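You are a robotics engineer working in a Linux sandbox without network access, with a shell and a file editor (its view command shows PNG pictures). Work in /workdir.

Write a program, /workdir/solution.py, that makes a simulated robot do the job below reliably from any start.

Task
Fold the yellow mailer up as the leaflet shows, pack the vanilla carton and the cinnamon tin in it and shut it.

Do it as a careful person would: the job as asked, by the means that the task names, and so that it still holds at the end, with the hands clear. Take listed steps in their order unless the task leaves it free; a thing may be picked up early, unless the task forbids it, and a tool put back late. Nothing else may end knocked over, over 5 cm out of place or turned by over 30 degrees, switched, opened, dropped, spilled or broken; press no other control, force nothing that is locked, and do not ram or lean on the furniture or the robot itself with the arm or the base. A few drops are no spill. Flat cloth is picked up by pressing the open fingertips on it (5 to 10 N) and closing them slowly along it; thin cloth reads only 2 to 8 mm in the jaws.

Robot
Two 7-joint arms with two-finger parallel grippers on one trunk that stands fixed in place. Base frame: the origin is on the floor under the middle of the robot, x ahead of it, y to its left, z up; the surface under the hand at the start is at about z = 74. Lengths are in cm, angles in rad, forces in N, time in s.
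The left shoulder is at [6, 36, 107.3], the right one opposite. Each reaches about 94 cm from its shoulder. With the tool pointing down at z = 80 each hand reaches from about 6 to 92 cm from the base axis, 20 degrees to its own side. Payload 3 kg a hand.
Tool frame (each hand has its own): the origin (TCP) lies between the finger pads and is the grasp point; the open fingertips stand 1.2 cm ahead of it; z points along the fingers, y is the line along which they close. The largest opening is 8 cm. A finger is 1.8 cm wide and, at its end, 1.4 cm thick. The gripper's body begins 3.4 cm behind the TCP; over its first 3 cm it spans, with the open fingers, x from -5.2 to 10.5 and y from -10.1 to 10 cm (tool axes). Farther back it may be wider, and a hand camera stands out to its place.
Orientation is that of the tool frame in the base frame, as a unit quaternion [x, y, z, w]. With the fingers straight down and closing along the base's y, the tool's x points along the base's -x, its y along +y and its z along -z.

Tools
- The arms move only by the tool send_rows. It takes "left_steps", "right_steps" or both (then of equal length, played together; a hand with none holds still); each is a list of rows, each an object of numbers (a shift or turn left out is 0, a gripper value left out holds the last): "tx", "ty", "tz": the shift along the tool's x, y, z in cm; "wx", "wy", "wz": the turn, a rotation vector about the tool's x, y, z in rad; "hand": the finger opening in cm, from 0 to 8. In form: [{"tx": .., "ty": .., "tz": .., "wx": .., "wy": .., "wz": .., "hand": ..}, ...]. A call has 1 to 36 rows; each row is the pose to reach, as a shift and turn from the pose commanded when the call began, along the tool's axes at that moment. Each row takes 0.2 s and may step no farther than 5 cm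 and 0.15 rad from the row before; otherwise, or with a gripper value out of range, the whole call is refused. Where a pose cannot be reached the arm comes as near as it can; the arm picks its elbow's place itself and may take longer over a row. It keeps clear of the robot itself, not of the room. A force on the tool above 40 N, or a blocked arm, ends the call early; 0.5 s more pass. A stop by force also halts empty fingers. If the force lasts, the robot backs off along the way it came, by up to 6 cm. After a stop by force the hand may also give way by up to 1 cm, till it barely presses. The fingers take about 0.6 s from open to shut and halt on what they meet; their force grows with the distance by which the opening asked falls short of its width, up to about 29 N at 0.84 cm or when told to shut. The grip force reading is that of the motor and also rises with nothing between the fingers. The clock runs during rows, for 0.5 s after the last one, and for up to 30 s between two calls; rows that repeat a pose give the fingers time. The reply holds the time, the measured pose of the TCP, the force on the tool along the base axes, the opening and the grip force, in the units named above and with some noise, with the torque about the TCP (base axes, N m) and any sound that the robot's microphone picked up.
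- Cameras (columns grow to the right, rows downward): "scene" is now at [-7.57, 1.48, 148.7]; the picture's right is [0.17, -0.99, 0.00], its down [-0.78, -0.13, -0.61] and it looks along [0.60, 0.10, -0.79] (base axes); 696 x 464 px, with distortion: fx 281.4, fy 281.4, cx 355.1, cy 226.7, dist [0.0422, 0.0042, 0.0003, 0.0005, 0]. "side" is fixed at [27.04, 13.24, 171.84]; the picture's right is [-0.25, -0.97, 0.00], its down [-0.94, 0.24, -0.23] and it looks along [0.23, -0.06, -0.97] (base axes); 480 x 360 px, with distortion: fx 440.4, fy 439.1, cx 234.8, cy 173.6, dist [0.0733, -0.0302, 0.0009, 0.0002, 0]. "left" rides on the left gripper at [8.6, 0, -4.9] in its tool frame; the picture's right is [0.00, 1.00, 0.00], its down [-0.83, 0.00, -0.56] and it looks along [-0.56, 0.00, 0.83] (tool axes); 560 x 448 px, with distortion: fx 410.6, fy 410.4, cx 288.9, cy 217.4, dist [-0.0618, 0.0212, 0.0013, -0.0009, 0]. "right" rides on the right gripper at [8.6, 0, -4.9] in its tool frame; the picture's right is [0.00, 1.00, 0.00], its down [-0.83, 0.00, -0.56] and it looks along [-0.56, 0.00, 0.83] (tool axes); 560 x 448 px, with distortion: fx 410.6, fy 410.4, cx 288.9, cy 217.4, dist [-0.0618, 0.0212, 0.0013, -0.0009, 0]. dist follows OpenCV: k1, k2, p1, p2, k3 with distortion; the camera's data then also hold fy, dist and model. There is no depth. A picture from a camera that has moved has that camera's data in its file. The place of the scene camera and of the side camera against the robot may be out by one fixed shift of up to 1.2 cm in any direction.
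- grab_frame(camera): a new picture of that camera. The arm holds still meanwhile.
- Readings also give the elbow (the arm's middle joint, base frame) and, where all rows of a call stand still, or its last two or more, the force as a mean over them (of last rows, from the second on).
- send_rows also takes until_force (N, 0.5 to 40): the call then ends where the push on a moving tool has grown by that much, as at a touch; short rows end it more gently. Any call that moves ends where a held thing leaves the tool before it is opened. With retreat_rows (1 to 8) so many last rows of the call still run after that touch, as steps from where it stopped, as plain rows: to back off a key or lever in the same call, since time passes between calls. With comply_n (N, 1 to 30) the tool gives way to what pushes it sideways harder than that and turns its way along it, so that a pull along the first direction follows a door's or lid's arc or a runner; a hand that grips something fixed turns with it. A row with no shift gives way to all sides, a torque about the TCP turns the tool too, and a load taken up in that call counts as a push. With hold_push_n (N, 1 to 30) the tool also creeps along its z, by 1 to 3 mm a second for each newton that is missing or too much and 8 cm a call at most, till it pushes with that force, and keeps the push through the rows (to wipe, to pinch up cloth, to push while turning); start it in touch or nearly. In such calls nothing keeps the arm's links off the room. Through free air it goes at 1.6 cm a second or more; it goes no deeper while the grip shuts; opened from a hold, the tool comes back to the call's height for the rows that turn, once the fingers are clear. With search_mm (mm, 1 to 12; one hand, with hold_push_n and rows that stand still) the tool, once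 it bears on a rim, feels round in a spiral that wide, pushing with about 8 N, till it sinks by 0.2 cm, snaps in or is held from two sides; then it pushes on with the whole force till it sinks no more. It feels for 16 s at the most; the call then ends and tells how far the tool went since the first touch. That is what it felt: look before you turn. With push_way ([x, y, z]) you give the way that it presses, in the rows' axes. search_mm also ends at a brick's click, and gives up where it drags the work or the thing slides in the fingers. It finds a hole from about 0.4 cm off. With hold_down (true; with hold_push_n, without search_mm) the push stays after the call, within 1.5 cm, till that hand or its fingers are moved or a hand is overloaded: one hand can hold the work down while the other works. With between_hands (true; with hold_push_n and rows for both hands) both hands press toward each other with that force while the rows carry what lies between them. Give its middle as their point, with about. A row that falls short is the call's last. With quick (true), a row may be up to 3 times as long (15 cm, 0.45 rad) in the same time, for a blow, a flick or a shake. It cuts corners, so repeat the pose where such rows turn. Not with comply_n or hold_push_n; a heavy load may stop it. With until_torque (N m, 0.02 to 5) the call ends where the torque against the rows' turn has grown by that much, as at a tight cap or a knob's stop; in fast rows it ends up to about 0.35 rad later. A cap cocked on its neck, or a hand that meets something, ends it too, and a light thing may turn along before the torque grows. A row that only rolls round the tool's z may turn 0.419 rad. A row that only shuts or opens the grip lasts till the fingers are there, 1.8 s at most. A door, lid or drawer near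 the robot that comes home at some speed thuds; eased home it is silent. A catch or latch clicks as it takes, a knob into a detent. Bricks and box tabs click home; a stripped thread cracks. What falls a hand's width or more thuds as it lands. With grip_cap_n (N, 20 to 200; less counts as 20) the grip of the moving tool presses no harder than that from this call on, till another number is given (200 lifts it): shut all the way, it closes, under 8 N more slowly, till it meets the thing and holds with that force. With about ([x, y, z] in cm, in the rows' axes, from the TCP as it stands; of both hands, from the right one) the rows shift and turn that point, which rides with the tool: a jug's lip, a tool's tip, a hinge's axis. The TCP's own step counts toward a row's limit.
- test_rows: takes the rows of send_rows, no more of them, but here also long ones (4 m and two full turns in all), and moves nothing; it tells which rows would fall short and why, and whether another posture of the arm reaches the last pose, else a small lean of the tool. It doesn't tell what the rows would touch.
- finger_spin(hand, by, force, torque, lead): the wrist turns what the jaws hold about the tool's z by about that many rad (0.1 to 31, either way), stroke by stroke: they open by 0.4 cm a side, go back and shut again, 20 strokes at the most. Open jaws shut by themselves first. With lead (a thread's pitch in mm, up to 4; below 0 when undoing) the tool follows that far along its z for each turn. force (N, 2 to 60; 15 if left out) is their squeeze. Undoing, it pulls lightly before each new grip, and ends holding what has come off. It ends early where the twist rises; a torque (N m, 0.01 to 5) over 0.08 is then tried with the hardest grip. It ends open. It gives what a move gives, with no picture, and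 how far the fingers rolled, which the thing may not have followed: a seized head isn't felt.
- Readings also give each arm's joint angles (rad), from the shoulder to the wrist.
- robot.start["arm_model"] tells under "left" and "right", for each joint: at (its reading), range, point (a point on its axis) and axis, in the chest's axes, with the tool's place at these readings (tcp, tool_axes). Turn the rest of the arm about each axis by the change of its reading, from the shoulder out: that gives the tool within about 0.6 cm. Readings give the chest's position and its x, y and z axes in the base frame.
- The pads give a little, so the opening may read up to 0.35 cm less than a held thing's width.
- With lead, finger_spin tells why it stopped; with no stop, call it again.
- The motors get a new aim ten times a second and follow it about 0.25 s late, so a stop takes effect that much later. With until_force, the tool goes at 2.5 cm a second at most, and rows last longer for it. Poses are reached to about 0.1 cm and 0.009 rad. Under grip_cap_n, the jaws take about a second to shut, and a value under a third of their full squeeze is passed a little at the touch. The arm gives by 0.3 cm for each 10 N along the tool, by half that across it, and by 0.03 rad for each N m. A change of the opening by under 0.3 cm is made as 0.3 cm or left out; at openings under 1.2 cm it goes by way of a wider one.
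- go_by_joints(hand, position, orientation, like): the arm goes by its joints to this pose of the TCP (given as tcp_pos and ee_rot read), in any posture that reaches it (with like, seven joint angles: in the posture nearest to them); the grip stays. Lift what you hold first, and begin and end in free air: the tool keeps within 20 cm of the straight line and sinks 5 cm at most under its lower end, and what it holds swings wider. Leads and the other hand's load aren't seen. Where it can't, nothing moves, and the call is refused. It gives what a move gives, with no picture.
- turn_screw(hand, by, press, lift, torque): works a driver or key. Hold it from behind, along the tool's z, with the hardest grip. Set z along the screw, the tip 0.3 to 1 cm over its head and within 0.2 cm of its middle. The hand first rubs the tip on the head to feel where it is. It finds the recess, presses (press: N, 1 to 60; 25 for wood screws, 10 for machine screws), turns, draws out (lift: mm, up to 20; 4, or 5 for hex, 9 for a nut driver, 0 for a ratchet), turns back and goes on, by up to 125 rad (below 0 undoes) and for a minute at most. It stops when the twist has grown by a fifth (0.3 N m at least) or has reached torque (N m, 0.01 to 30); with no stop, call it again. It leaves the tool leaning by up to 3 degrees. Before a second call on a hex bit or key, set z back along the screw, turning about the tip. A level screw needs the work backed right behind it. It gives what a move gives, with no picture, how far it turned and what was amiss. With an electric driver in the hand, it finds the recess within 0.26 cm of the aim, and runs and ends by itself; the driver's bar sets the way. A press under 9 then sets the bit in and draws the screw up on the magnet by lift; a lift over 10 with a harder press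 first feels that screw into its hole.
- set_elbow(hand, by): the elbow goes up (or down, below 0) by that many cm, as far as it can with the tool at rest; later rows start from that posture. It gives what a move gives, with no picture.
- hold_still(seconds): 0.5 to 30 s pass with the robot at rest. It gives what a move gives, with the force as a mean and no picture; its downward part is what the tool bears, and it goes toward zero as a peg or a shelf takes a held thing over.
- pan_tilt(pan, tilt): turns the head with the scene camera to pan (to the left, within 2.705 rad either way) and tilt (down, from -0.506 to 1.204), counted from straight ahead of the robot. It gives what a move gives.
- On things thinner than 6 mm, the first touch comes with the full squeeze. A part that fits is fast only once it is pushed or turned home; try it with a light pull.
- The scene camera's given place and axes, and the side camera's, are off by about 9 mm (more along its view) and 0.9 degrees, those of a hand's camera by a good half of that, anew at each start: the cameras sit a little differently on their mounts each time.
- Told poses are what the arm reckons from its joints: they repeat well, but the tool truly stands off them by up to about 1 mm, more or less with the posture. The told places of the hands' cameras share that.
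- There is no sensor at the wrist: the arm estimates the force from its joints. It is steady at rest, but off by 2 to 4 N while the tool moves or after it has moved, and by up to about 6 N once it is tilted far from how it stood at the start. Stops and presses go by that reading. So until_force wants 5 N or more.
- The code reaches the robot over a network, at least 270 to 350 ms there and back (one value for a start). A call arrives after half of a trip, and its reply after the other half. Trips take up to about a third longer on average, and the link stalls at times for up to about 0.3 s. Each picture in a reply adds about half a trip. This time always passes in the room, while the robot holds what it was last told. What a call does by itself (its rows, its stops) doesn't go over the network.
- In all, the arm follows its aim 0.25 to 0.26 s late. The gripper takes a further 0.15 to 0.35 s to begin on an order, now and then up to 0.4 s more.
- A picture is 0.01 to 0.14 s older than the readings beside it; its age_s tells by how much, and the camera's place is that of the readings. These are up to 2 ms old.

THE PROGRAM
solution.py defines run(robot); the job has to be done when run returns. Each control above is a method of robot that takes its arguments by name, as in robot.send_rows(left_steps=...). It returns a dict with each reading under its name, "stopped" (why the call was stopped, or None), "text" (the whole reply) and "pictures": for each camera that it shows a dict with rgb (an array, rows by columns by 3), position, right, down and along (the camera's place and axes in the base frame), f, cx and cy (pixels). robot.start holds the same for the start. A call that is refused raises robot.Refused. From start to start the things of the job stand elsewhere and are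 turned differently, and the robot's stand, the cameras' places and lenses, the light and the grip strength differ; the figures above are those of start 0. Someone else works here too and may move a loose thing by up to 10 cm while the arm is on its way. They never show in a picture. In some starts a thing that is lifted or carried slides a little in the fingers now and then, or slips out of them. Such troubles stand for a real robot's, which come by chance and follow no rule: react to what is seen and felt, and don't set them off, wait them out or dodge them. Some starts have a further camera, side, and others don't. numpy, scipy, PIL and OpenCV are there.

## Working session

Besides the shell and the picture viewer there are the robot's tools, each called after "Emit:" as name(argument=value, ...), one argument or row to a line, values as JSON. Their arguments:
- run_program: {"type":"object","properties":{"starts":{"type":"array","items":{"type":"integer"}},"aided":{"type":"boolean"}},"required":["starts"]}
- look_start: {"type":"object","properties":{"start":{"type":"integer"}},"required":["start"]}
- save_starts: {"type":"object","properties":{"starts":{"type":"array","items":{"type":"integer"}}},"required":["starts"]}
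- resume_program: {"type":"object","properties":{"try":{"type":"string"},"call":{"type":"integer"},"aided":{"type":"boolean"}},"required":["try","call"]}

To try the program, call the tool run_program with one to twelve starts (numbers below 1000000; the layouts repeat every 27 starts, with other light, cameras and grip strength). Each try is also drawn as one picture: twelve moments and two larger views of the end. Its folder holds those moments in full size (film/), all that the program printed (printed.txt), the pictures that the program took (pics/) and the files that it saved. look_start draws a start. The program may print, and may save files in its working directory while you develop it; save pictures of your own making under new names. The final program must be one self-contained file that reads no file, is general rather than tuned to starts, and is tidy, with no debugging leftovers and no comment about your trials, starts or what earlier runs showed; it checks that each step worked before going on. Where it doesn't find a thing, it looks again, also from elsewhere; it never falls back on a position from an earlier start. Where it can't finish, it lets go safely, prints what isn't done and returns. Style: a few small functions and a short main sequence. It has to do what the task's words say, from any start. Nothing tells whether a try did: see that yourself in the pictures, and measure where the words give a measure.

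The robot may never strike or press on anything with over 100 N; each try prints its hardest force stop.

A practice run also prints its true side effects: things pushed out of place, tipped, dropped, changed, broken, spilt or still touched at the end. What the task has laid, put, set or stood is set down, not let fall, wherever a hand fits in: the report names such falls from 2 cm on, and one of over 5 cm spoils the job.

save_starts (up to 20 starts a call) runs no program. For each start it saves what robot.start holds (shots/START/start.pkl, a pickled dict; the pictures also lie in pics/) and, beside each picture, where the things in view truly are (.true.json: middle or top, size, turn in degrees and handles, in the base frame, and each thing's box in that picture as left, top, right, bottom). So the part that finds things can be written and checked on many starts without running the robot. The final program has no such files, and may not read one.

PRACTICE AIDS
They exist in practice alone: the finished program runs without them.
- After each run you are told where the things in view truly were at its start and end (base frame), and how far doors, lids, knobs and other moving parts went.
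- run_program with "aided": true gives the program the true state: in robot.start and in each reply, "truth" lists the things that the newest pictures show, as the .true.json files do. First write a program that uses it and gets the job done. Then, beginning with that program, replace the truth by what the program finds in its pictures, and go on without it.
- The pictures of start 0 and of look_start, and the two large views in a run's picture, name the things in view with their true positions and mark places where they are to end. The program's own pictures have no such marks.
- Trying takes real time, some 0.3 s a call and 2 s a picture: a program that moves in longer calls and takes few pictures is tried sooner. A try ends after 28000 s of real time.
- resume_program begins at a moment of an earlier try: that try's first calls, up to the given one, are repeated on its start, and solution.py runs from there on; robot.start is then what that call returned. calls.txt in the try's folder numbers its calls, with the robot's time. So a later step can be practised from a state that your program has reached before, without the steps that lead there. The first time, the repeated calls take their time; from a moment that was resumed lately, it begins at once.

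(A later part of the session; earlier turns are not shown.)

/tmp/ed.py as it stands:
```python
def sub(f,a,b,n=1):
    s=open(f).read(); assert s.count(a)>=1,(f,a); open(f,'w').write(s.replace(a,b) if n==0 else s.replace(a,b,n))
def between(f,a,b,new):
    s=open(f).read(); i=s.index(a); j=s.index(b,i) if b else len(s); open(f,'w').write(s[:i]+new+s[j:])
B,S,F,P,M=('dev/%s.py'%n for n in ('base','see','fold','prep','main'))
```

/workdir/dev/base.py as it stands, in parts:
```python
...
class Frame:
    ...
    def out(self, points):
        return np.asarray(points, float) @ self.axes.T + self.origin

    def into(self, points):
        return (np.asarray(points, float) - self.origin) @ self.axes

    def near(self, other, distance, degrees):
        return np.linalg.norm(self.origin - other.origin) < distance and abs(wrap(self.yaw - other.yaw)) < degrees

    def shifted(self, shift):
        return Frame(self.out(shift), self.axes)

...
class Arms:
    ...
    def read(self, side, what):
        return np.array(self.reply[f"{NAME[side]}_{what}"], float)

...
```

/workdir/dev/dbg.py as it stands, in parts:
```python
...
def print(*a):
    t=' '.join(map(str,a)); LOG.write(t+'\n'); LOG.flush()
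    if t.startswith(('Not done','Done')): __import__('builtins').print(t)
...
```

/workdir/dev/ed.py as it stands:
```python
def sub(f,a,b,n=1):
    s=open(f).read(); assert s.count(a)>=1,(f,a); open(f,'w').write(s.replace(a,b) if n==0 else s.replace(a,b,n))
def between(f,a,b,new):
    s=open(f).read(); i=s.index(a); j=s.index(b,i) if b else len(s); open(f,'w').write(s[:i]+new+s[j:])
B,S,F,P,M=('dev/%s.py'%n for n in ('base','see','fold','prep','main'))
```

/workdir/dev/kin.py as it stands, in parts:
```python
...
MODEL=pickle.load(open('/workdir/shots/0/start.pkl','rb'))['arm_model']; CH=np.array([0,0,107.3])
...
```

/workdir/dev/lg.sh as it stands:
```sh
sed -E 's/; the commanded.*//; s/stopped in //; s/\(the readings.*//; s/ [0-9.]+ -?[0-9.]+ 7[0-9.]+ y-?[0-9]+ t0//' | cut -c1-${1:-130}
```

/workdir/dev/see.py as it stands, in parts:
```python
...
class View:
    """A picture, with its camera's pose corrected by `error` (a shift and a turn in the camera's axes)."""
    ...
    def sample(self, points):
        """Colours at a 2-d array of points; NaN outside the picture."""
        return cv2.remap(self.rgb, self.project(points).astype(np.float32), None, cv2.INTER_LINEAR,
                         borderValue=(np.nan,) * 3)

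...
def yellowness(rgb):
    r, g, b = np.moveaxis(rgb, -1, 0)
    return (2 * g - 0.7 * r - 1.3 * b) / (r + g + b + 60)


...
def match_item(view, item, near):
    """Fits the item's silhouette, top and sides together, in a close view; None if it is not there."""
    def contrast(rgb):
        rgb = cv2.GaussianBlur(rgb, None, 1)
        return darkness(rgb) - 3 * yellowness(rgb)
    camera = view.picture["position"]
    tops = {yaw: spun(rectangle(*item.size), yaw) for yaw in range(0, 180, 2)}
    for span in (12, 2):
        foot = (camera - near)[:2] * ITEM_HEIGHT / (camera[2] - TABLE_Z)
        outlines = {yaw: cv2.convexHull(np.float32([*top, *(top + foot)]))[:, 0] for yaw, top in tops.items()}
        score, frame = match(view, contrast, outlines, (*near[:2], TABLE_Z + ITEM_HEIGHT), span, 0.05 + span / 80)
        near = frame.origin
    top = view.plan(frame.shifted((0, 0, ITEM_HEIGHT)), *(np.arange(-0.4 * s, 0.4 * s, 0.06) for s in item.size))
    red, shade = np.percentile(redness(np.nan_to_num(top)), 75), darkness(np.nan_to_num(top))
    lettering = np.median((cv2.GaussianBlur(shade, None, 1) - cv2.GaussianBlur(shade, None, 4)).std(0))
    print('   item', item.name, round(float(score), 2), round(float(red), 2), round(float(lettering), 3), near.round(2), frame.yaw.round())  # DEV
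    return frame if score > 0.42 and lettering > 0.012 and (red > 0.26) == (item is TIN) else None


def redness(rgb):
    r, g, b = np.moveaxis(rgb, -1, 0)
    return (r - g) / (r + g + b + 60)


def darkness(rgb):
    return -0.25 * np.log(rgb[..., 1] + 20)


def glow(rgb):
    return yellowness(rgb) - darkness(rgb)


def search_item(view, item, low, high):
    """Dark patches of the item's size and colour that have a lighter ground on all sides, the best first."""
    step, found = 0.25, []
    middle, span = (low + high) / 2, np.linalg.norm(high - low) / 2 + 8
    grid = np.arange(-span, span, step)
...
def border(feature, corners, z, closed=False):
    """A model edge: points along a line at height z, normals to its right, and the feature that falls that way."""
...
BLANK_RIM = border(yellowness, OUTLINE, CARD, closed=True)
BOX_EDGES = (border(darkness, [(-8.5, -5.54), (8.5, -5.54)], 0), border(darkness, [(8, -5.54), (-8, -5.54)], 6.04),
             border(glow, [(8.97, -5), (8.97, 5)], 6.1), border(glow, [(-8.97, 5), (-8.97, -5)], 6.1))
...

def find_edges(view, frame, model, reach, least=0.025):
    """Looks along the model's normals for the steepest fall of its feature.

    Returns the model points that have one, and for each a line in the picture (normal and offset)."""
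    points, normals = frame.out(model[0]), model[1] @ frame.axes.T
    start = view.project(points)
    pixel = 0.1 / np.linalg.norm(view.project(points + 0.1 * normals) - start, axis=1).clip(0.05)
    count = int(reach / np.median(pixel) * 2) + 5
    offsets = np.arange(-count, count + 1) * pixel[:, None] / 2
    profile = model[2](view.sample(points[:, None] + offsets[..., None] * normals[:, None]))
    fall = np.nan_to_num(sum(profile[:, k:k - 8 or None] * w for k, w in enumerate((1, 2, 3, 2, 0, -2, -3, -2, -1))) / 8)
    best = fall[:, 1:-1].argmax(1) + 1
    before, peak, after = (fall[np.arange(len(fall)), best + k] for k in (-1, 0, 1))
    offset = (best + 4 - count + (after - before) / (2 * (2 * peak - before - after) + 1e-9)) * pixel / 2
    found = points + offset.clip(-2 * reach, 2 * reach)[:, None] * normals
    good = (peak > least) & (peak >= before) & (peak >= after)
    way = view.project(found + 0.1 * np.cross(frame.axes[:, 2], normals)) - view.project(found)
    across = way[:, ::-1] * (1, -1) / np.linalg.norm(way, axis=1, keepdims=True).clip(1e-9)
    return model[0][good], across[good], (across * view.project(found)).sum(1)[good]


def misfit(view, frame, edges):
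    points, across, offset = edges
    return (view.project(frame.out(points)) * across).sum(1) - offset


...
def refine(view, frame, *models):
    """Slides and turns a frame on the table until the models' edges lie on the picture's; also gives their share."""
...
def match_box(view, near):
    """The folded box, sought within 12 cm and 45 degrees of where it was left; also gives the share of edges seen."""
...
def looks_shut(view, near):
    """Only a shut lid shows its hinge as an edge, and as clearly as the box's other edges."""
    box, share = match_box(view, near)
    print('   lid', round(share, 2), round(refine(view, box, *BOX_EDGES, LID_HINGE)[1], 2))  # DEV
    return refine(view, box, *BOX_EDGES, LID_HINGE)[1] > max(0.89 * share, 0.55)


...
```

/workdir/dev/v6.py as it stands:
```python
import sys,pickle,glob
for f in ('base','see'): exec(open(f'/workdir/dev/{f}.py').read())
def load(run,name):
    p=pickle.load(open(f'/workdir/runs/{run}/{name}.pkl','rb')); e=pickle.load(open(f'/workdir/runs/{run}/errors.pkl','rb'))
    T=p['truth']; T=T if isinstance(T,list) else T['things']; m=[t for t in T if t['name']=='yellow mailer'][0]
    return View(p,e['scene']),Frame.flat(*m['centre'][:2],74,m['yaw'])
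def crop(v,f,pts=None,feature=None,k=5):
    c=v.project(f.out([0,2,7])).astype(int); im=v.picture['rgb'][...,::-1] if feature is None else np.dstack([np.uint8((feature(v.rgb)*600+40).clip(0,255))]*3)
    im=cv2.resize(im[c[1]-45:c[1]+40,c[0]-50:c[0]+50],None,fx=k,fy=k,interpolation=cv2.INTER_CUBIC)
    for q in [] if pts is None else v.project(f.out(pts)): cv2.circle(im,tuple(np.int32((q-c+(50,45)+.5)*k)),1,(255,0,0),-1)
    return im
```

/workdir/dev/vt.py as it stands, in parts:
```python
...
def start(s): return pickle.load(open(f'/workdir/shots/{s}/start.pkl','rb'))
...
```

```bash
cd /workdir && echo ==84; tail -14 runs/058_start84/log.txt | sh dev/lg.sh 170; echo ==91; tail -12 runs/058_start91/log.txt | sh dev/lg.sh 170; echo ==89; grep -n "tray" runs/058_start89/log.txt | head -1; sed -n '/tray/,$p' runs/058_start89/log.txt | sh dev/lg.sh 150 | head -40; echo ==86; sed -n '/tray/,$p' runs/058_start86/log.txt | grep -E "tuck2|wing3| up |found|press" | sh dev/lg.sh 150 | tail -9
```

```text
==84
599 found err -0.11 -0.31 yaw -0.4  L 1,-1,-1 3.04 R 0,1,2 7.96 
   item vanilla carton 0.63 0.21 0.065 [71.88 24.97 74.  ] 90.0
   pick vanilla carton -90.0 0.0 2.88
  ! 618.0  ['row 18 (left hand): the held thing left the tool
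   box [0.06 0.01] -0.3 share 0.68 cover 0.00 0.00
629 found err -0.05 -0.29 yaw -0.1  L -1,-1,0 8.0 R 0,0,-1 7.96  [vanilla]
   item vanilla carton 0.64 0.06 0.012 [50.36  9.72 74.  ] 90.0
   box [-6.35  0.26] 5.6 share 0.82 cover 0.00 0.00
657 found err -0.11 -0.25 yaw 0.3  L -2,1,-2 8.0 R 1,1,0 7.96  [vanilla]
   item vanilla carton 0.41 0.22 0.007 [ 57.26 -13.81  74.  ] 28.0
   item vanilla carton 0.45 0.19 0.023 [45.11 -7.41 74.  ] 6.0
  ! 672.6  ['row 20 (left hand): the force on the tool passed its limit at 50 N 
  ! 674.2  ['row 4 (left hand): the force on the tool passed its limit at 59 N 
Not done: pack the vanilla carton, pack the cinnamon tin, shut the mailer (a hand is blocked).
==91
   box [-8.8   4.08] -4.7 share 0.66 cover 0.00 0.01
613 found err 0.14 0.86 yaw 0.4  L -1,0,-1 8.01 R -1,1,0 8.01 
   item vanilla carton 0.68 0.1 0.034 [54.15  7.56 74.  ] 94.0
   box [-0.79  0.01] 0.9 share 0.66 cover 0.00 0.00
638 found err 0.06 0.85 yaw -0.5  L 0,0,-1 7.94 R 0,1,0 8.01  [vanilla]
   item vanilla carton 0.57 0.12 0.007 [55.34 -1.35 74.  ] 178.0
   item vanilla carton 0.62 0.12 0.007 [55.42 -4.78 74.  ] 2.0
   item vanilla carton 0.48 0.14 0.008 [55.61 -1.17 74.  ] 178.0
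   item vanilla carton 0.62 0.16 0.016 [46.66 -1.77 74.  ] 2.0
  ! 661.8  ['row 19 (left hand): the force on the tool passed its limit at 57 N 
  ! 663.4  ['row 4 (left hand): the force on the tool passed its limit at 56 N 
Not done: pack the vanilla carton, pack the cinnamon tin, shut the mailer (a hand is blocked).
==89
74:560 tray err -0.30 0.00 yaw 0.0  L 1,0,0 3.04 R -1,0,1 7.94 
560 tray err -0.30 0.00 yaw 0.0  L 1,0,0 3.04 R -1,0,1 7.94 
   box [2.88 0.24] -4.2 share 0.57 cover 0.00 0.00
560 found err 2.58 0.22 yaw 4.2  L 1,0,0 3.04 R -1,0,1 7.94 
   item vanilla carton 0.52 0.18 0.063 [72.01 21.76 74.  ] 92.0
   pick vanilla carton -88.0 0.0 2.88
  ! 578.8  ["row 6 (left hand): the force on the tool changed by as much as was asked
579 lowered  L 0,-1,2 2.88 R 0,0,0 7.94  [vanilla 50.6 4.0 80.4 y-4 t3]
   box [-5.85 -0.09] -1.7 share 0.58 cover 0.00 0.00
593 found err 2.50 -0.20 yaw 0.9  L 0,1,0 8.0 R -1,1,0 7.94  [vanilla]
   item vanilla carton 0.54 0.18 0.065 [71.98 21.89 74.  ] 90.0
   pick vanilla carton -90.0 0.0 2.88
  ! 611.5  ["row 6 (left hand): the force on the tool changed by as much as was asked
612 lowered  L 1,0,2 2.88 R 0,-1,0 7.94  [vanilla 50.0 -1.9 80.1 y-4 t3]
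   box [ 0.35 -0.05] -0.7 share 0.64 cover 0.04 0.00
625 found err 2.75 -0.23 yaw 1.6  L 1,0,0 8.0 R 0,0,0 7.94  [vanilla]
   item vanilla carton 0.53 0.18 0.065 [71.88 22.07 74.  ] 90.0
   pick vanilla carton -90.0 0.0 2.88
  ! 643.6  ["row 4 (left hand): the force on the tool changed by as much as was asked
644 lowered  L 1,-2,1 2.88 R -1,1,0 7.94  [vanilla 50.3 -1.6 81.0 y-6 t3]
   box [-1.45 -0.01] -0.3 share 0.59 cover 0.00 0.00
657 found err 2.51 -0.19 yaw -0.1  L 0,0,0 7.97 R 0,0,0 7.94  [vanilla]
   item vanilla carton 0.55 0.18 0.066 [71.98 22.14 74.  ] 90.0
   pick vanilla carton -90.0 0.0 2.88
  ! 675.9  ["row 6 (left hand): the force on the tool changed by as much as was asked
676 lowered  L -1,-1,2 2.88 R 0,0,0 7.94  [vanilla 50.2 -3.0 80.2 y-6 t3]
   box [0.1  0.03] 0.3 share 0.61 cover 0.04 0.00
690 found err 2.61 -0.17 yaw -0.4  L 1,0,-2 8.0 R -1,1,0 7.94  [vanilla]
   item vanilla carton 0.57 0.18 0.065 [72.03 22.19 74.  ] 90.0
   pick vanilla carton -90.0 0.0 2.88
  ! 708.7  ["row 6 (left hand): the force on the tool changed by as much as was asked
709 lowered  L 0,1,1 2.88 R 0,-1,0 7.94  [vanilla 50.1 -3.0 80.1 y-7 t4]
   box [-0.34 -0.  ] 0.3 share 0.61 cover 0.00 0.00
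723 found err 2.37 -0.18 yaw -0.7  L 0,0,1 8.0 R 0,0,0 7.94  [vanilla]
   item vanilla carton 0.44 0.16 0.011 [ 53.07 -14.54  74.  ] 170.0
   item vanilla carton 0.49 0.17 0.009 [44.22 -5.92 74.  ] 172.0
   item vanilla carton 0.43 0.17 0.011 [ 53.23 -13.05  74.  ] 178.0
   item vanilla carton 0.54 0.17 0.009 [44.6  -4.27 74.  ] 172.0
   item vanilla carton 0.58 0.18 0.063 [71.94 22.46 74.  ] 88.0
   pick vanilla carton -92.0 0.0 2.88
  ! 758.1  ["row 6 (left hand): the force on the tool changed by as much as was asked
==86
743 found err -0.06 0.27 yaw 4.3  L 2,-1,1 3.89 R 0,1,0 5.14 
773 wing3 l=0 llw=172 L 0,5,-2 0.62 R 0,-2,2 0.29  [vanilla 54.6 7.5 75.2 y6 t0] [cinnamo 54.5 1.0 75.2 y180 t0]
792 tuck2 54.2 4.6 74.4 y-81 t3 bw=87.6 l=13 llw=96 tf=58 L 14,9,12 5.94 R -13,-6,0 0.34  [vanilla 53.8 7.8 75.4 y10 t3]
808 up err 0.20 0.03 yaw 0.0 bw=89.8 l=5 tf=28 L -1,1,-1 4.03 R 0,-1,0 7.97  [vanilla]
816 found err -0.02 0.02 yaw -0.3  L 0,0,1 4.03 R 1,0,0 7.97 
849 wing3 l=0 rlw=172 L 1,0,2 0.29 R -3,-4,0 0.72 
865 up err -0.00 -0.05 yaw 0.0 rlw=102 L 0,1,-2 8.0 R 0,1,1 3.22 
873 found err 0.02 -0.07 yaw 0.0  L 0,0,-1 8.0 R 0,1,2 3.22 
883 press rwt=91 L 0,0,0 8.0 R -2,-3,15 6.02 
```

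```bash
cd /workdir && cat > /tmp/a.py <<'EOF'
exec(open('/workdir/dev/v6.py').read())
import os
ims=[]
for s in (83,84,85,86,88,89,91,104,107):
  for name in ('tray','wing-1','end'):
    run='058_start%d'%s
    try: v,f=load(run,name)
    except Exception as e: continue
    b,sh=match_box(v,f)
    print(s,name,f.into(b.origin)[:2].round(2),round(b.yaw-f.yaw,1),round(sh,2),[round(refine(v,f,*BOX_EDGES)[1],2)], end=' | ')
    if name=='tray': ims.append(crop(v,f,np.vstack([e[0] for e in BOX_EDGES])[::2],k=3))
  print()
ims.append(crop(*load('058_start86','end'),k=3))
cv2.imwrite('/tmp/a.png',np.vstack([np.hstack(ims[:5]),np.hstack(ims[5:10])]))
EOF
python3 /tmp/a.py
```

```text
83 tray [0.12 0.15] -0.3 0.78 [np.float64(0.78)] | 83 wing-1 [0.09 0.11] 0.3 0.95 [np.float64(0.95)] | 
84 tray [0.11 0.3 ] 0.4 0.69 [np.float64(0.69)] | 
85 tray [0.08 0.37] -0.1 0.96 [np.float64(0.96)] | 85 wing-1 [-0.03  0.3 ] -0.1 0.97 [np.float64(0.97)] | 85 end [-0.04  0.22] 0.2 0.95 [np.float64(0.95)] | 
86 tray [0.04 0.16] 0.0 0.76 [np.float64(0.76)] | 86 wing-1 [-0.03  0.06] -0.0 0.82 [np.float64(0.82)] | 86 end [-0.11  3.26] -0.1 0.51 [np.float64(0.42)] | 
88 tray [-0.01  0.39] 0.7 0.78 [np.float64(0.78)] | 88 wing-1 [-0.08  0.08] -0.7 0.77 [np.float64(0.77)] | 
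89 tray [-2.27  0.06] -1.5 0.58 [np.float64(0.68)] | 
91 tray [0.15 0.21] 0.5 0.7 [np.float64(0.7)] | 
104 tray [0.16 0.26] 0.7 0.85 [np.float64(0.85)] | 104 wing-1 [0.11 0.07] 0.5 0.86 [np.float64(0.86)] | 
107 tray [ 0.24 -0.79] 0.7 0.61 [np.float64(0.61)] | 
```

View /tmp/a.png

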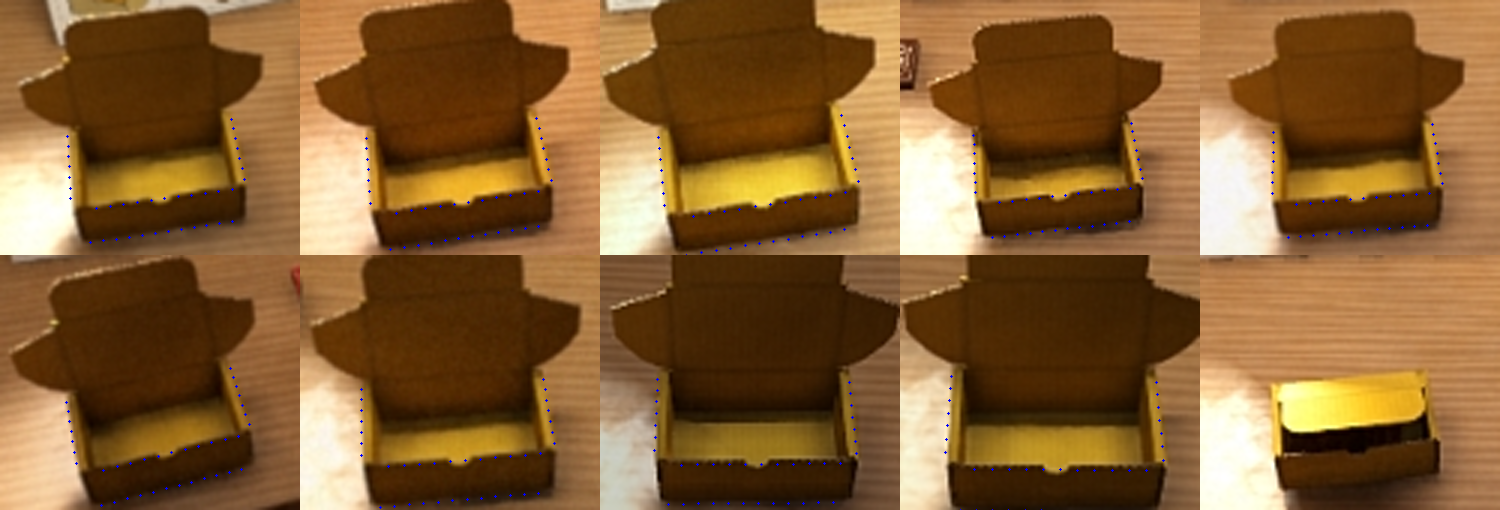

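```bash
cd /workdir && cat > dev/v7.py <<'EOF'
exec(open('/workdir/dev/v6.py').read())
SET=[]
for run in sorted(glob.glob('/workdir/runs/05[78]_*'))+['/workdir/runs/052_start56']+sorted(glob.glob('/workdir/runs/059_*'))+sorted(glob.glob('/workdir/runs/06*_*')):
  for name in ('tray','packed','wing1','wing-1','wing2','end'):
    try: SET.append((run.split('/')[-1][-3:],name,*load(run.split('/')[-1],name)))
    except Exception as e: pass
EOF
cat > /tmp/a.py <<'EOF'
exec(open('/workdir/dev/v7.py').read())
def sat(rgb):
    r,g,b=np.moveaxis(rgb,-1,0); return 0.25*np.log((g+12)/(b+12))
def hue(rgb):
    r,g,b=np.moveaxis(rgb,-1,0); return (2*g-0.7*r-1.3*b)/(r+g+b+15)
for i,E in enumerate(BOX_EDGES):
  for ft in (yellowness,darkness,glow,sat,hue):
    c=[];sh=[]
    for s,name,v,f in SET:
        if name=='end': continue
        P,N=E[0],E[1]
        d=ft(v.sample(f.out(P-0.45*N)[None]))-ft(v.sample(f.out(P+0.55*N)[None]))
        c.append(np.median(d)); e=find_edges(v,f,(P,N,ft),0.6); m=misfit(v,f,e); sh.append((np.abs(m-np.median(m))<0.7).sum()/len(P) if len(m) else 0)
    print(i,ft.__name__,'contrast',np.percentile(c,(0,20,50)).round(3),'share',np.percentile(sh,(0,20,50)).round(2))
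print(len(SET))
EOF
python3 /tmp/a.py
```

```text
0 yellowness contrast [0.01  0.019 0.029] share [0.33 0.54 0.67]
0 darkness contrast [0.073 0.098 0.127] share [0.04 0.54 0.67]
0 glow contrast [-0.136 -0.12  -0.093] share [0. 0. 0.]
0 sat contrast [0.049 0.068 0.09 ] share [0.5  0.62 0.92]
0 hue contrast [0.022 0.035 0.047] share [0.54 0.67 0.83]
1 yellowness contrast [-0.07  -0.042  0.021] share [0.   0.   0.41]
1 darkness contrast [0.058 0.096 0.129] share [0.68 0.77 0.82]
1 glow contrast [-0.297 -0.249 -0.103] share [0.   0.   0.09]
1 sat contrast [0.061 0.106 0.16 ] share [0.73 0.82 0.86]
1 hue contrast [-0.056 -0.023  0.046] share [0.   0.05 0.55]
2 yellowness contrast [0.103 0.11  0.121] share [0.86 1.   1.  ]
2 darkness contrast [-0.078 -0.068 -0.053] share [0. 0. 0.]
2 glow contrast [0.138 0.165 0.181] share [0.79 0.93 1.  ]
2 sat contrast [0.086 0.096 0.107] share [0.21 0.5  0.79]
2 hue contrast [0.114 0.123 0.135] share [0.71 0.93 1.  ]
3 yellowness contrast [0.055 0.104 0.139] share [0.64 0.93 1.  ]
3 darkness contrast [-0.066 -0.023  0.05 ] share [0.   0.   0.14]
3 glow contrast [-0.066  0.033  0.088] share [0.   0.64 0.93]
3 sat contrast [0.029 0.087 0.131] share [0.07 0.14 0.57]
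3 hue contrast [0.059 0.115 0.155] share [0.57 0.93 1.  ]
35
```

```bash
cd /workdir && cat > /tmp/a.py <<'EOF'
exec(open('/workdir/dev/v7.py').read())
def sat(rgb):
    r,g,b=np.moveaxis(rgb,-1,0); return 0.25*np.log((g+12)/(b+12))
def mix(rgb): return sat(rgb)+0.5*darkness(rgb)
def hue(rgb):
    r,g,b=np.moveaxis(rgb,-1,0); return (2*g-0.7*r-1.3*b)/(r+g+b+15)
E0=BOX_EDGES
for fs in ((darkness,darkness,yellowness,yellowness),(sat,sat,yellowness,yellowness),(sat,mix,yellowness,yellowness),(mix,mix,yellowness,yellowness),(sat,mix,hue,hue)):
    BOX_EDGES=[(e[0],e[1],ft) for e,ft in zip(E0,fs)]
    R=[]
    for s,name,v,f in SET:
        if name=='end': continue
        b,sh=match_box(v,f.shifted((0.2,0.3,0))); R.append([*f.into(b.origin)[:2],b.yaw-f.yaw,sh])
    R=np.array(R); print([f.__name__ for f in fs],'mean',R.mean(0).round(2),'sd',R.std(0).round(2),'min',R.min(0).round(2),'max',R.max(0).round(2))
EOF
python3 /tmp/a.py
```

```text
['darkness', 'darkness', 'yellowness', 'yellowness'] mean [0.07 0.13 0.3  0.87] sd [0.09 0.2  0.29 0.07] min [-0.09 -0.79 -0.15  0.69] max [0.27 0.39 0.84 0.97]
['sat', 'sat', 'yellowness', 'yellowness'] mean [0.07 0.33 0.62 0.9 ] sd [0.09 0.1  0.43 0.06] min [-0.09  0.14  0.08  0.74] max [0.27 0.53 2.05 0.95]
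['sat', 'mix', 'yellowness', 'yellowness'] mean [0.07 0.34 0.59 0.91] sd [0.09 0.1  0.42 0.06] min [-0.1   0.14  0.07  0.74] max [0.27 0.54 2.03 0.96]
['mix', 'mix', 'yellowness', 'yellowness'] mean [0.07 0.27 0.48 0.94] sd [0.09 0.09 0.37 0.03] min [-0.09  0.09  0.04  0.81] max [0.27 0.47 1.42 0.96]
['sat', 'mix', 'hue', 'hue'] mean [0.07 0.34 0.64 0.91] sd [0.1  0.1  0.44 0.06] min [-0.1   0.14  0.08  0.73] max [0.3  0.54 2.13 0.96]
```

```bash
cd /workdir && python3 - <<'EOF'
exec(open('dev/ed.py').read())
sub(S,"""def glow(rgb):
    return yellowness(rgb) - darkness(rgb)
""","""def glow(rgb):
    return yellowness(rgb) - darkness(rgb)


def shade(rgb):
    \"\"\"High on yellow card that is turned from the light, and lower on wood, also in a shadow.\"\"\"
    return 0.25 * np.log((rgb[..., 1] + 12) / (rgb[..., 2] + 12)) + 0.5 * darkness(rgb)
""")
sub(S,"red, shade = np.percentile(redness(np.nan_to_num(top)), 75), darkness(np.nan_to_num(top))\n    lettering = np.median((cv2.GaussianBlur(shade, None, 1) - cv2.GaussianBlur(shade, None, 4)).std(0))",
"red, dark = np.percentile(redness(np.nan_to_num(top)), 75), darkness(np.nan_to_num(top))\n    lettering = np.median((cv2.GaussianBlur(dark, None, 1) - cv2.GaussianBlur(dark, None, 4)).std(0))")
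between(S,"BOX_EDGES = (","\n\n\ndef find_edges","""BOX_EDGES = (border(shade, [(-8.5, -5.35), (8.5, -5.35)], 0), border(shade, [(8, -5.35), (-8, -5.35)], 6.04),
             border(yellowness, [(8.97, -5), (8.97, 5)], 6.1), border(yellowness, [(-8.97, 5), (-8.97, -5)], 6.1))
LID_HINGE = border(glow, [(7.5, 5.54), (-7.5, 5.54)], 6.1)""")
EOF
cat > /tmp/a.py <<'EOF'
exec(open('/workdir/dev/v7.py').read())
R=[]
for s,name,v,f in SET:
    if name=='end': continue
    b,sh=match_box(v,f.shifted((3.2,-4.3,0))); R.append([*f.into(b.origin)[:2],b.yaw-f.yaw,sh,refine(v,f,*BOX_EDGES[:2],LID_HINGE)[1],len(find_edges(v,f,LID_HINGE,0.5)[0])])
R=np.array(R); print('mean',R.mean(0).round(2),'sd',R.std(0).round(2),'min',R.min(0).round(2),'max',R.max(0).round(2))
for run in ('052_start56','057_start55','058_start83','058_start85','058_start86','058_start88','058_start104'):
    f=load(run,'wing-1' if run[:3]!='052' else 'wing2')[1]
    v=View(pickle.load(open(f'/workdir/runs/{run}/end.pkl','rb')),pickle.load(open(f'/workdir/runs/{run}/errors.pkl','rb'))['scene'])
    print(run,round(refine(v,f,*BOX_EDGES[:2],LID_HINGE)[1],2),round(refine(v,f,*BOX_EDGES,LID_HINGE)[1],2),round(refine(v,f,BOX_EDGES[1],LID_HINGE)[1],2))
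EOF
python3 /tmp/a.py
```

```text
mean [0.07 0.08 0.47 0.94 0.11 0.65] sd [0.09 0.1  0.36 0.03 0.22 0.86] min [-0.09 -0.1   0.03  0.82  0.    0.  ] max [0.27 0.28 1.41 0.96 0.66 3.  ]
052_start56 0.0 0.97 0.0
057_start55 0.0 0.77 0.28
058_start83 0.0 0.89 0.0
058_start85 0.0 0.94 0.0
058_start86 0.0 0.78 0.0
058_start88 0.33 0.84 0.0
058_start104 0.99 0.99 1.0
```

```bash
cd /workdir && python3 - <<'EOF'
exec(open('dev/ed.py').read())
between(S,"def looks_shut","\n\ndef floor_cover",'''def looks_shut(view, near):
    """Only a shut lid lies bright from the front wall's top to its hinge."""
    box = refine(view, near, *BOX_EDGES, LID_HINGE)[0]
    shares = [np.sum(np.abs(misfit(view, box, find_edges(view, box, model, 0.5))) < 1.5) / len(model[0])
              for model in (BOX_EDGES[1], LID_HINGE)]
    print('   lid', np.round(shares, 2), near.into(box.origin).round(1))  # DEV
    return box.near(near, 1.5, 5) and min(shares) > 0.4
''')
EOF
cat > /tmp/a.py <<'EOF'
exec(open('/workdir/dev/v7.py').read())
for run in ('052_start56','057_start55','058_start83','058_start85','058_start86','058_start88','058_start104'):
    v0,f=load(run,'wing-1' if run[:3]!='052' else 'wing2')
    v=View(pickle.load(open(f'/workdir/runs/{run}/end.pkl','rb')),pickle.load(open(f'/workdir/runs/{run}/errors.pkl','rb'))['scene'])
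    print(run,looks_shut(v,f))
EOF
python3 /tmp/a.py | paste - -; for s in 83 85 86 88 104; do grep -E "tuck2|shut1|shut4|shut6" runs/058_start$s/log.txt | sh dev/lg.sh 100 | cut -d' ' -f2- ; grep -A1 tuck2 runs/058_start$s/log.txt | tail -1 | cut -c1-70; done
```

```text
   lid [1. 1.] [-0.  -0.3  0. ]	052_start56 True
   lid [1.   0.95] [ 0.8 -0.2  0. ]	057_start55 True
   lid [1. 1.] [ 0.2 -0.3  0. ]	058_start83 True
   lid [1. 1.] [ 0.  -0.1  0. ]	058_start85 True
   lid [0.82 1.  ] [-0.1  0.8  0. ]	058_start86 True
   lid [1. 1.] [-0. -0.  0.]	058_start88 True
   lid [1. 1.] [ 0.1 -0.1  0. ]	058_start104 True
tuck2 49.1 -1.7 74.4 y-88 t2 bw=88.2 l=12 llw=96 tf=62 L 14,3,12 5.87 R -10,-2,-2 0.31 
shut1 l=18 rwt=94 tf=111 L -2,0,7 4.25 R 1,2,14 6.0 
shut4 bw=91.3 l=63 tf=115 L 0,-1,4 4.99 R 1,1,15 5.99 
shut6 l=88 rwt=94 tf=91 L -1,2,3 7.54 R -1,0,-1 5.99 
836 up err -0.10 0.00 yaw 0.0 bw=90.3 l=2 tf=30 L 1,0,0 3.97 R 1,-1,-2
tuck2 49.6 -1.7 74.4 y-87 t2 bw=88.0 l=13 llw=102 tf=60 L 14,4,12 5.87 R -11,-3,1 0.34 
shut1 l=19 rwt=95 tf=114 L -1,1,7 4.28 R 0,0,15 6.01 
shut4 bw=89.5 l=65 L -3,-1,3 4.89 R 0,0,15 6.01 
shut6 bw=91.2 l=88 rwt=94 tf=91 L 1,1,3 7.53 R 0,-2,-1 6.01 
661 up err 0.00 0.10 yaw 0.0 bw=90.4 l=1 tf=29 L 2,-3,0 4.02 R 0,-1,0 
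tuck2 54.2 4.6 74.4 y-81 t3 bw=87.6 l=13 llw=96 tf=58 L 14,9,12 5.94 R -13,-6,0 0.34  [vanilla 5
shut1 bw=90.7 l=36 riw=87 rwt=93 L -3,1,7 4.26 R -2,-2,14 6.0 
shut4 l=87 rwt=95 L -2,1,2 4.85 R -1,-2,14 6.02 
shut6 fw=91.3 tf=47 L -2,2,9 7.49 R -2,-3,0 6.02 
808 up err 0.20 0.03 yaw 0.0 bw=89.8 l=5 tf=28 L -1,1,-1 4.03 R 0,-1,0
tuck2 49.5 -0.2 74.4 y-85 t2 bw=88.0 l=12 llw=96 tf=60 L 12,1,12 5.85 R -10,-2,1 0.33 
shut1 bw=91.1 l=19 rwt=95 tf=112 L -2,0,7 4.26 R 3,3,17 5.97 
shut4 l=64 tf=115 L -1,0,4 4.98 R 3,4,17 5.97 
shut6 l=88 rwt=94 tf=91 L 0,1,5 7.53 R 1,4,1 5.97 
650 up err 0.00 0.10 yaw -0.5 bw=90.3 l=2 tf=29 L 1,1,0 3.96 R 1,2,-1 
tuck2 49.5 -1.5 74.3 y-87 t2 bw=87.9 l=13 llw=102 tf=62 L 9,2,8 5.91 R -8,-2,0 0.32 
shut1 bw=90.9 l=19 tf=113 L -1,1,6 4.27 R 2,0,19 6.05 
shut4 l=65 L -2,-2,2 5.02 R 2,0,18 6.05 
shut6 fw=89.2 l=89 rwt=94 tf=91 L 0,1,3 7.64 R 0,-2,0 6.05 
722 up err -0.20 0.00 yaw 0.0 bw=90.3 l=2 tf=31 L -2,1,0 4.02 R 1,-1,-
```

```bash
cd /workdir && cat dev/kin.py dev/kd.py; cat dev/k4.py; grep -m2 "out of reach" runs/058_start81/log.txt
```

```text
import numpy as np, pickle
from scipy.spatial.transform import Rotation as Rot
MODEL=pickle.load(open('/workdir/shots/0/start.pkl','rb'))['arm_model']; CH=np.array([0,0,107.3])
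def rod(a,t):
    K=np.array([[0,-a[2],a[1]],[a[2],0,-a[0]],[-a[1],a[0],0]]); return np.eye(3)+np.sin(t)*K+(1-np.cos(t))*K@K
def fk(h,q):
    m=MODEL[h]; R=np.eye(3); t=CH.copy(); pts=[]; ax=[]
    for i in range(7):
        a=np.array(m['axis'][i]); a=a/np.linalg.norm(a); p=np.array(m['point'][i])
        pts.append(R@p+t); ax.append(R@a)
        Q=rod(a,q[i]-m['at'][i]); t=t+R@(p-Q@p); R=R@Q
    return R@np.array(m['tcp'])+t, R@np.array(m['tool_axes']).T, np.array(pts), np.array(ax)
HOME=np.array([0.1,0.1,0.1,2.1,0,0.9,0.3])
def ik(h,p,R,q=None,pull=0.0,it=200):
    q=np.array(HOME if q is None else q,float); lo,hi=np.array(MODEL[h]['range']).T
    for k in range(it):
        t,Q,pts,ax=fk(h,q); e=np.r_[(p-t)/30,Rot.from_matrix(R@Q.T).as_rotvec()]
        J=np.vstack([np.cross(ax,t-pts).T/30,ax.T]); Ji=J.T@np.linalg.inv(J@J.T+1e-3*np.eye(6))
        dq=Ji@e
        if pull and k<it-30:
            mid=(lo+hi)/2; g=-((q-mid)/(hi-lo)*2)**3; dq+=(np.eye(7)-Ji@J)@g*pull
        elif np.linalg.norm(e)<1e-4: break
        q=np.clip(q+dq*min(1,0.3/np.abs(dq).max()),lo,hi)
    return q,np.linalg.norm(e),np.min(np.minimum(q-lo,hi-q))
"""Kinematic dry run with mocked vision: IK margins and clearances to the room."""
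import sys,io,os,contextlib,json,glob,pickle; sys.path.insert(0,'/workdir/dev')
import sim,kin,numpy as np
for f in ('base','see','fold','prep','main'):
    if os.path.exists(f'/workdir/dev/{f}.py'): exec(open(f'/workdir/dev/{f}.py').read())
PTS=[]
for n,V in sim.HAND.items():
    V=np.array(V,float); PTS+=[a+(b-a)*t for i,a in enumerate(V) for b in V[:i] for t in (0,.25,.5,.75,1)] if n!='wrist' else [(4.5*np.cos(a),4.5*np.sin(a),z) for a in np.arange(8)*np.pi/4 for z in range(-12,-30,-3)]
PTS=np.unique(np.round(np.array(PTS+[(0,0,1.2)],float)),axis=0)
def room(front,L):
    d=np.array([front+19,L-86.2,74])
    B={'drum':((0,0),5.6,5.6,11),'grater':((10,.5),6.7,8,10.1),'dish':((-10.5,.5),8.5,8.5,4.3),'column':((-9,-11.5),3,3,7.5),'gbase':((6,-18.5),12,22,4),'leaf2':((30,-18.5),8,40,27),'tray':((4.2,105.5),12,9,2)}
    return {k:(d+[c[0]-a/2,c[1]-b/2,0],d+[c[0]+a/2,c[1]+b/2,h]) for k,(c,a,b,h) in B.items()}
class K(sim.Sim):
    def __init__(s,table):
        s.physics=False; s.table=table; s.room=room(table.front,table.left); s.near={}; super().__init__()
    def reach(s,h,p,R,like=None):
        super().reach(h,p,R,like); P=PTS@R.T+p
        for k,(lo,hi) in s.room.items():
            d=np.maximum(lo-P,P-hi); d=(np.linalg.norm(d.clip(0),axis=1)+d.max(1).clip(None,0)).min()
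            if d<1: s.near[k]=min(s.near.get(k,9),round(float(d),1))
        Q=P[(P[:,2]<102)&(s.table.back(P[:,1])<s.table.front+49)]
        if len(Q):
            d=(s.table.back(Q[:,1])+1+(Q[:,2]-74)/4-Q[:,0]).min()
            if d<1: s.near['leaflet']=min(s.near.get('leaflet',9),round(float(d),1))
        o='left' if h=='right' else 'right'; q,Q=s.aim(o)
        if np.linalg.norm(q-p)<30:
            d=np.linalg.norm(P[::3,None]-(PTS[::3]@Q.T+q)[None],axis=2).min()
            if d<2: s.near['hands']=min(s.near.get('hands',9),round(float(d),1))
    def rep(s,lim=0.1):
        o={k:v for k,v in s.margin.items() if 'UN' in k or v[0]<lim}; o.update(s.near); s.margin={}; s.near={}; return o
def truth(s):
    T={}
    for f in glob.glob(f'/workdir/shots/{s}/pics/*.true.json'):
        j=json.load(open(f)); j=j if isinstance(j,list) else j['things']
        for t in j: T[t['name']]=t
    return T
def table_of(s):
    TB=pickle.load(open('/workdir/dev/tables.pkl','rb')); CAL=pickle.load(open('/workdir/dev/cal.pkl','rb')); n=[k for k in CAL if k%27==s]
    if n: t=Table(View(pickle.load(open(f'/workdir/runs/047_start{n[0]}/looks.pkl','rb'))['scene'],CAL[n[0]][0]['scene']))
    else: t=Table(View(pickle.load(open(f'/workdir/shots/{s}/start.pkl','rb'))['pictures']['scene'],np.zeros(6)))
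    f,L=TB[s]; t.backs=(t.backs+f-t.front).clip(f+36); t.ys=t.ys+L-t.left; t.front,t.left,t.right=f,L,L-81; return t
def DBG(*a,**k): pass
SHOT=SAVE=DBG
exec(open('/workdir/dev/kd.py').read())
class E:
    def __init__(s): s.seen={}; s.errors={}
    def look(s,*a): return None
for st in map(int,sys.argv[1:]):
    T=truth(st); table=table_of(st); S=K(table); arms=Arms(S); eyes=E(); m=T['yellow mailer']; W={'b':Frame.flat(*m['centre'][:2],74,m['yaw'])}; log=[]
    P={it:Frame.flat(*T[it.name]['centre'][:2],74,T[it.name]['yaw']-90) for it in (TIN,CARTON)}
    def find_item(arms,eyes,table,item,k=None):
        o=eyes.seen.setdefault(item,P[item].origin); look_from(arms,eyes,item.side,o,0,25); return Frame(o,P[item].axes)
    where_is=lambda a,e,t,i:e.seen.setdefault(i,P[i].origin); find_blank=lambda e:W['b']; refine=lambda v,f,m:(f,1); holds=lambda a,i:True
    if 'O' not in dir(): O=dict(stow=stow,slide=slide_blank,pick=pick)
    def pick(a,i,f,l=0): O['pick'](a,i,f,l); x=(wrap(f.yaw-P[i].yaw,)%180,l); log.append('(%d,%d)'%x if abs(x[0]-90)<89 or l else ''); return True
    def stow(a,e,t,i,p): O['stow'](a,e,t,i,p); P[i]=Frame.flat(0,0,0,-90); log.append('%s%s%s'%(i.name[0],(e.seen[i]-stowing_place(t,i))[:2].round().astype(int),S.rep() or ''))
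    def slide_blank(a,e,t,p): O['slide'](a,e,t,p); c,q=choose_corners(t,p); W['b']=q[-1]; log.append('S%d/%d%s'%(len(q),len(p),S.rep() or ''))
    with contextlib.redirect_stdout(io.StringIO()):
        arms.rest(LEFT,RIGHT); S.rep()
        try: bring_to_edge(arms,eyes,table)
        except GiveUp as e: log.append(str(e))
    print(st,table.front,table.left,round(m['yaw']),*filter(None,log),flush=True)
  ! 214.8  ['left hand out of reach, approached as far as the arm can: row 5 (row 5: joint 3, 5, 6, 7 at its end (1 is at the shoulder); short by 0.7 cm and 0.017 ']
  ! 215.8  ['left hand out of reach, approached as far as the arm can: row 1 (row 1: joint 3, 5, 6, 7 at its end (1 is at the shoulder); short by 2.6 cm and 0.052 ']
```

Emit:
save_starts(
  starts=[94],
)

```text
shots/94: start.pkl, pics/000_scene.true.json, pics/000_right.true.json, pics/000_left.true.json, pics/000_side.true.json
```

```bash
cd /workdir && cat dev/k5.py; sed -n '/def reach/,/def /p' dev/sim.py | head -20; python3 - <<'EOF'
import pickle,sys; sys.path.insert(0,'dev')
import kin, numpy as np
print(np.array(kin.MODEL['left']['range']).round(2).tolist())
for s in (0,94,13):
    d=pickle.load(open(f'shots/{s}/start.pkl','rb')); print(s,d['left_joint angles'],d['left_tcp_pos'],d['left_ee_rot'],d['right_joint angles'],d['right_tcp_pos'])
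print(pickle.load(open('runs/058_start81/table.pkl','rb'))['front'],pickle.load(open('runs/058_start81/table.pkl','rb'))['left'])
EOF
```

```text
exec(open('/workdir/dev/kd.py').read())
class E:
    def __init__(s): s.seen={}; s.errors={}
    def look(s,*a): return None
def DBG(tag,*a):
    r=S.rep(0.08)
    if tag in '135 170 180 pressed out'.split(): r.pop('hands',0)
    if r: log.append(f'{tag}{r}'.replace("'",'').replace(' ',''))
exec(os.environ.get('X',''))
for st in map(int,sys.argv[1:]):
    table=table_of(st); S=K(table); arms=Arms(S); eyes=E(); log=[]
    for it in (TIN,CARTON):
        p=stowing_place(table,it); h=np.array([it.size[1]/2,it.size[0]/2,0]); S.room[it.name[:3]]=(p-h,p+h+[0,0,1.7])
    bring_to_edge=lambda a,e,t:Frame.flat(t.front+HALF_DEPTH,lane(t),74,-90); holds=lambda a,i:True; require=lambda *a:0
    def find_item(arms,eyes,table,item,k=None):
        o=stowing_place(table,item); look_from(arms,eyes,item.side,o,0,25); S.room.pop(item.name[:3]); return Frame.flat(*o,-90)
    with contextlib.redirect_stdout(io.StringIO()):
        arms.rest(LEFT,RIGHT); S.rep()
        box=fold_tray(arms,eyes,table)
        for item in (CARTON, TIN): pack(arms, eyes, table, box, item)
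        shut(arms,eyes,box)
    print(st,table.front,table.left,'lane',lane(table).round(),box.origin[:2].round(),*log,flush=True)
    def reach(s,h,p,R,like=None):
        if not s.check: return
        if like is not None: s.q[h]=np.array(like)
        if s.q[h] is None: s.q[h]=np.array([0,-.1,0,2.2,0,1,0.])
        q,e,mg=kin.ik(h,p,R,s.q[h],it=30); s.q[h]=q; lo,hi=np.array(kin.MODEL[h]['range']).T
        if e>0.01: s.margin[h+' UNREACH']=p.round(1).tolist()
        s.margin[h]=min(s.margin.get(h,(9,)),(round(float(mg),2),int(np.minimum(q-lo,hi-q).argmin()+1)))
    def send_rows(s,left_steps=None,right_steps=None,until_force=None,**kw):
[[-2.86, 2.86], [-1.73, 1.73], [-2.86, 2.86], [0.1, 3.04], [-2.86, 2.86], [-0.58, 3.12], [-3.65, 2.08]]
0 [0.028, -0.07, -0.005, 2.166, -0.002, 1.045, 0.024] [58.16, 34.83, 106.55] [-0.001, 1.0, 0.0, 0.0] [0.276, 0.045, 0.086, 2.208, -0.005, 0.888, 0.365] [56.03, -17.1, 99.94]
94 [0.084, -0.129, 0.059, 2.335, 0.009, 0.935, 0.138] [54.2, 29.02, 102.88] [0.0, 1.0, 0.0, 0.0] [0.19, -0.113, 0.098, 2.409, 0.014, 0.846, 0.274] [51.73, -22.51, 99.61]
13 [0.136, -0.063, 0.131, 2.271, 0.01, 0.934, 0.262] [55.01, 22.48, 102.4] [0.0, 1.0, 0.0, 0.0] [0.183, -0.251, 0.155, 2.515, 0.051, 0.873, 0.302] [47.31, -21.38, 100.95]
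28.75 51.25
```

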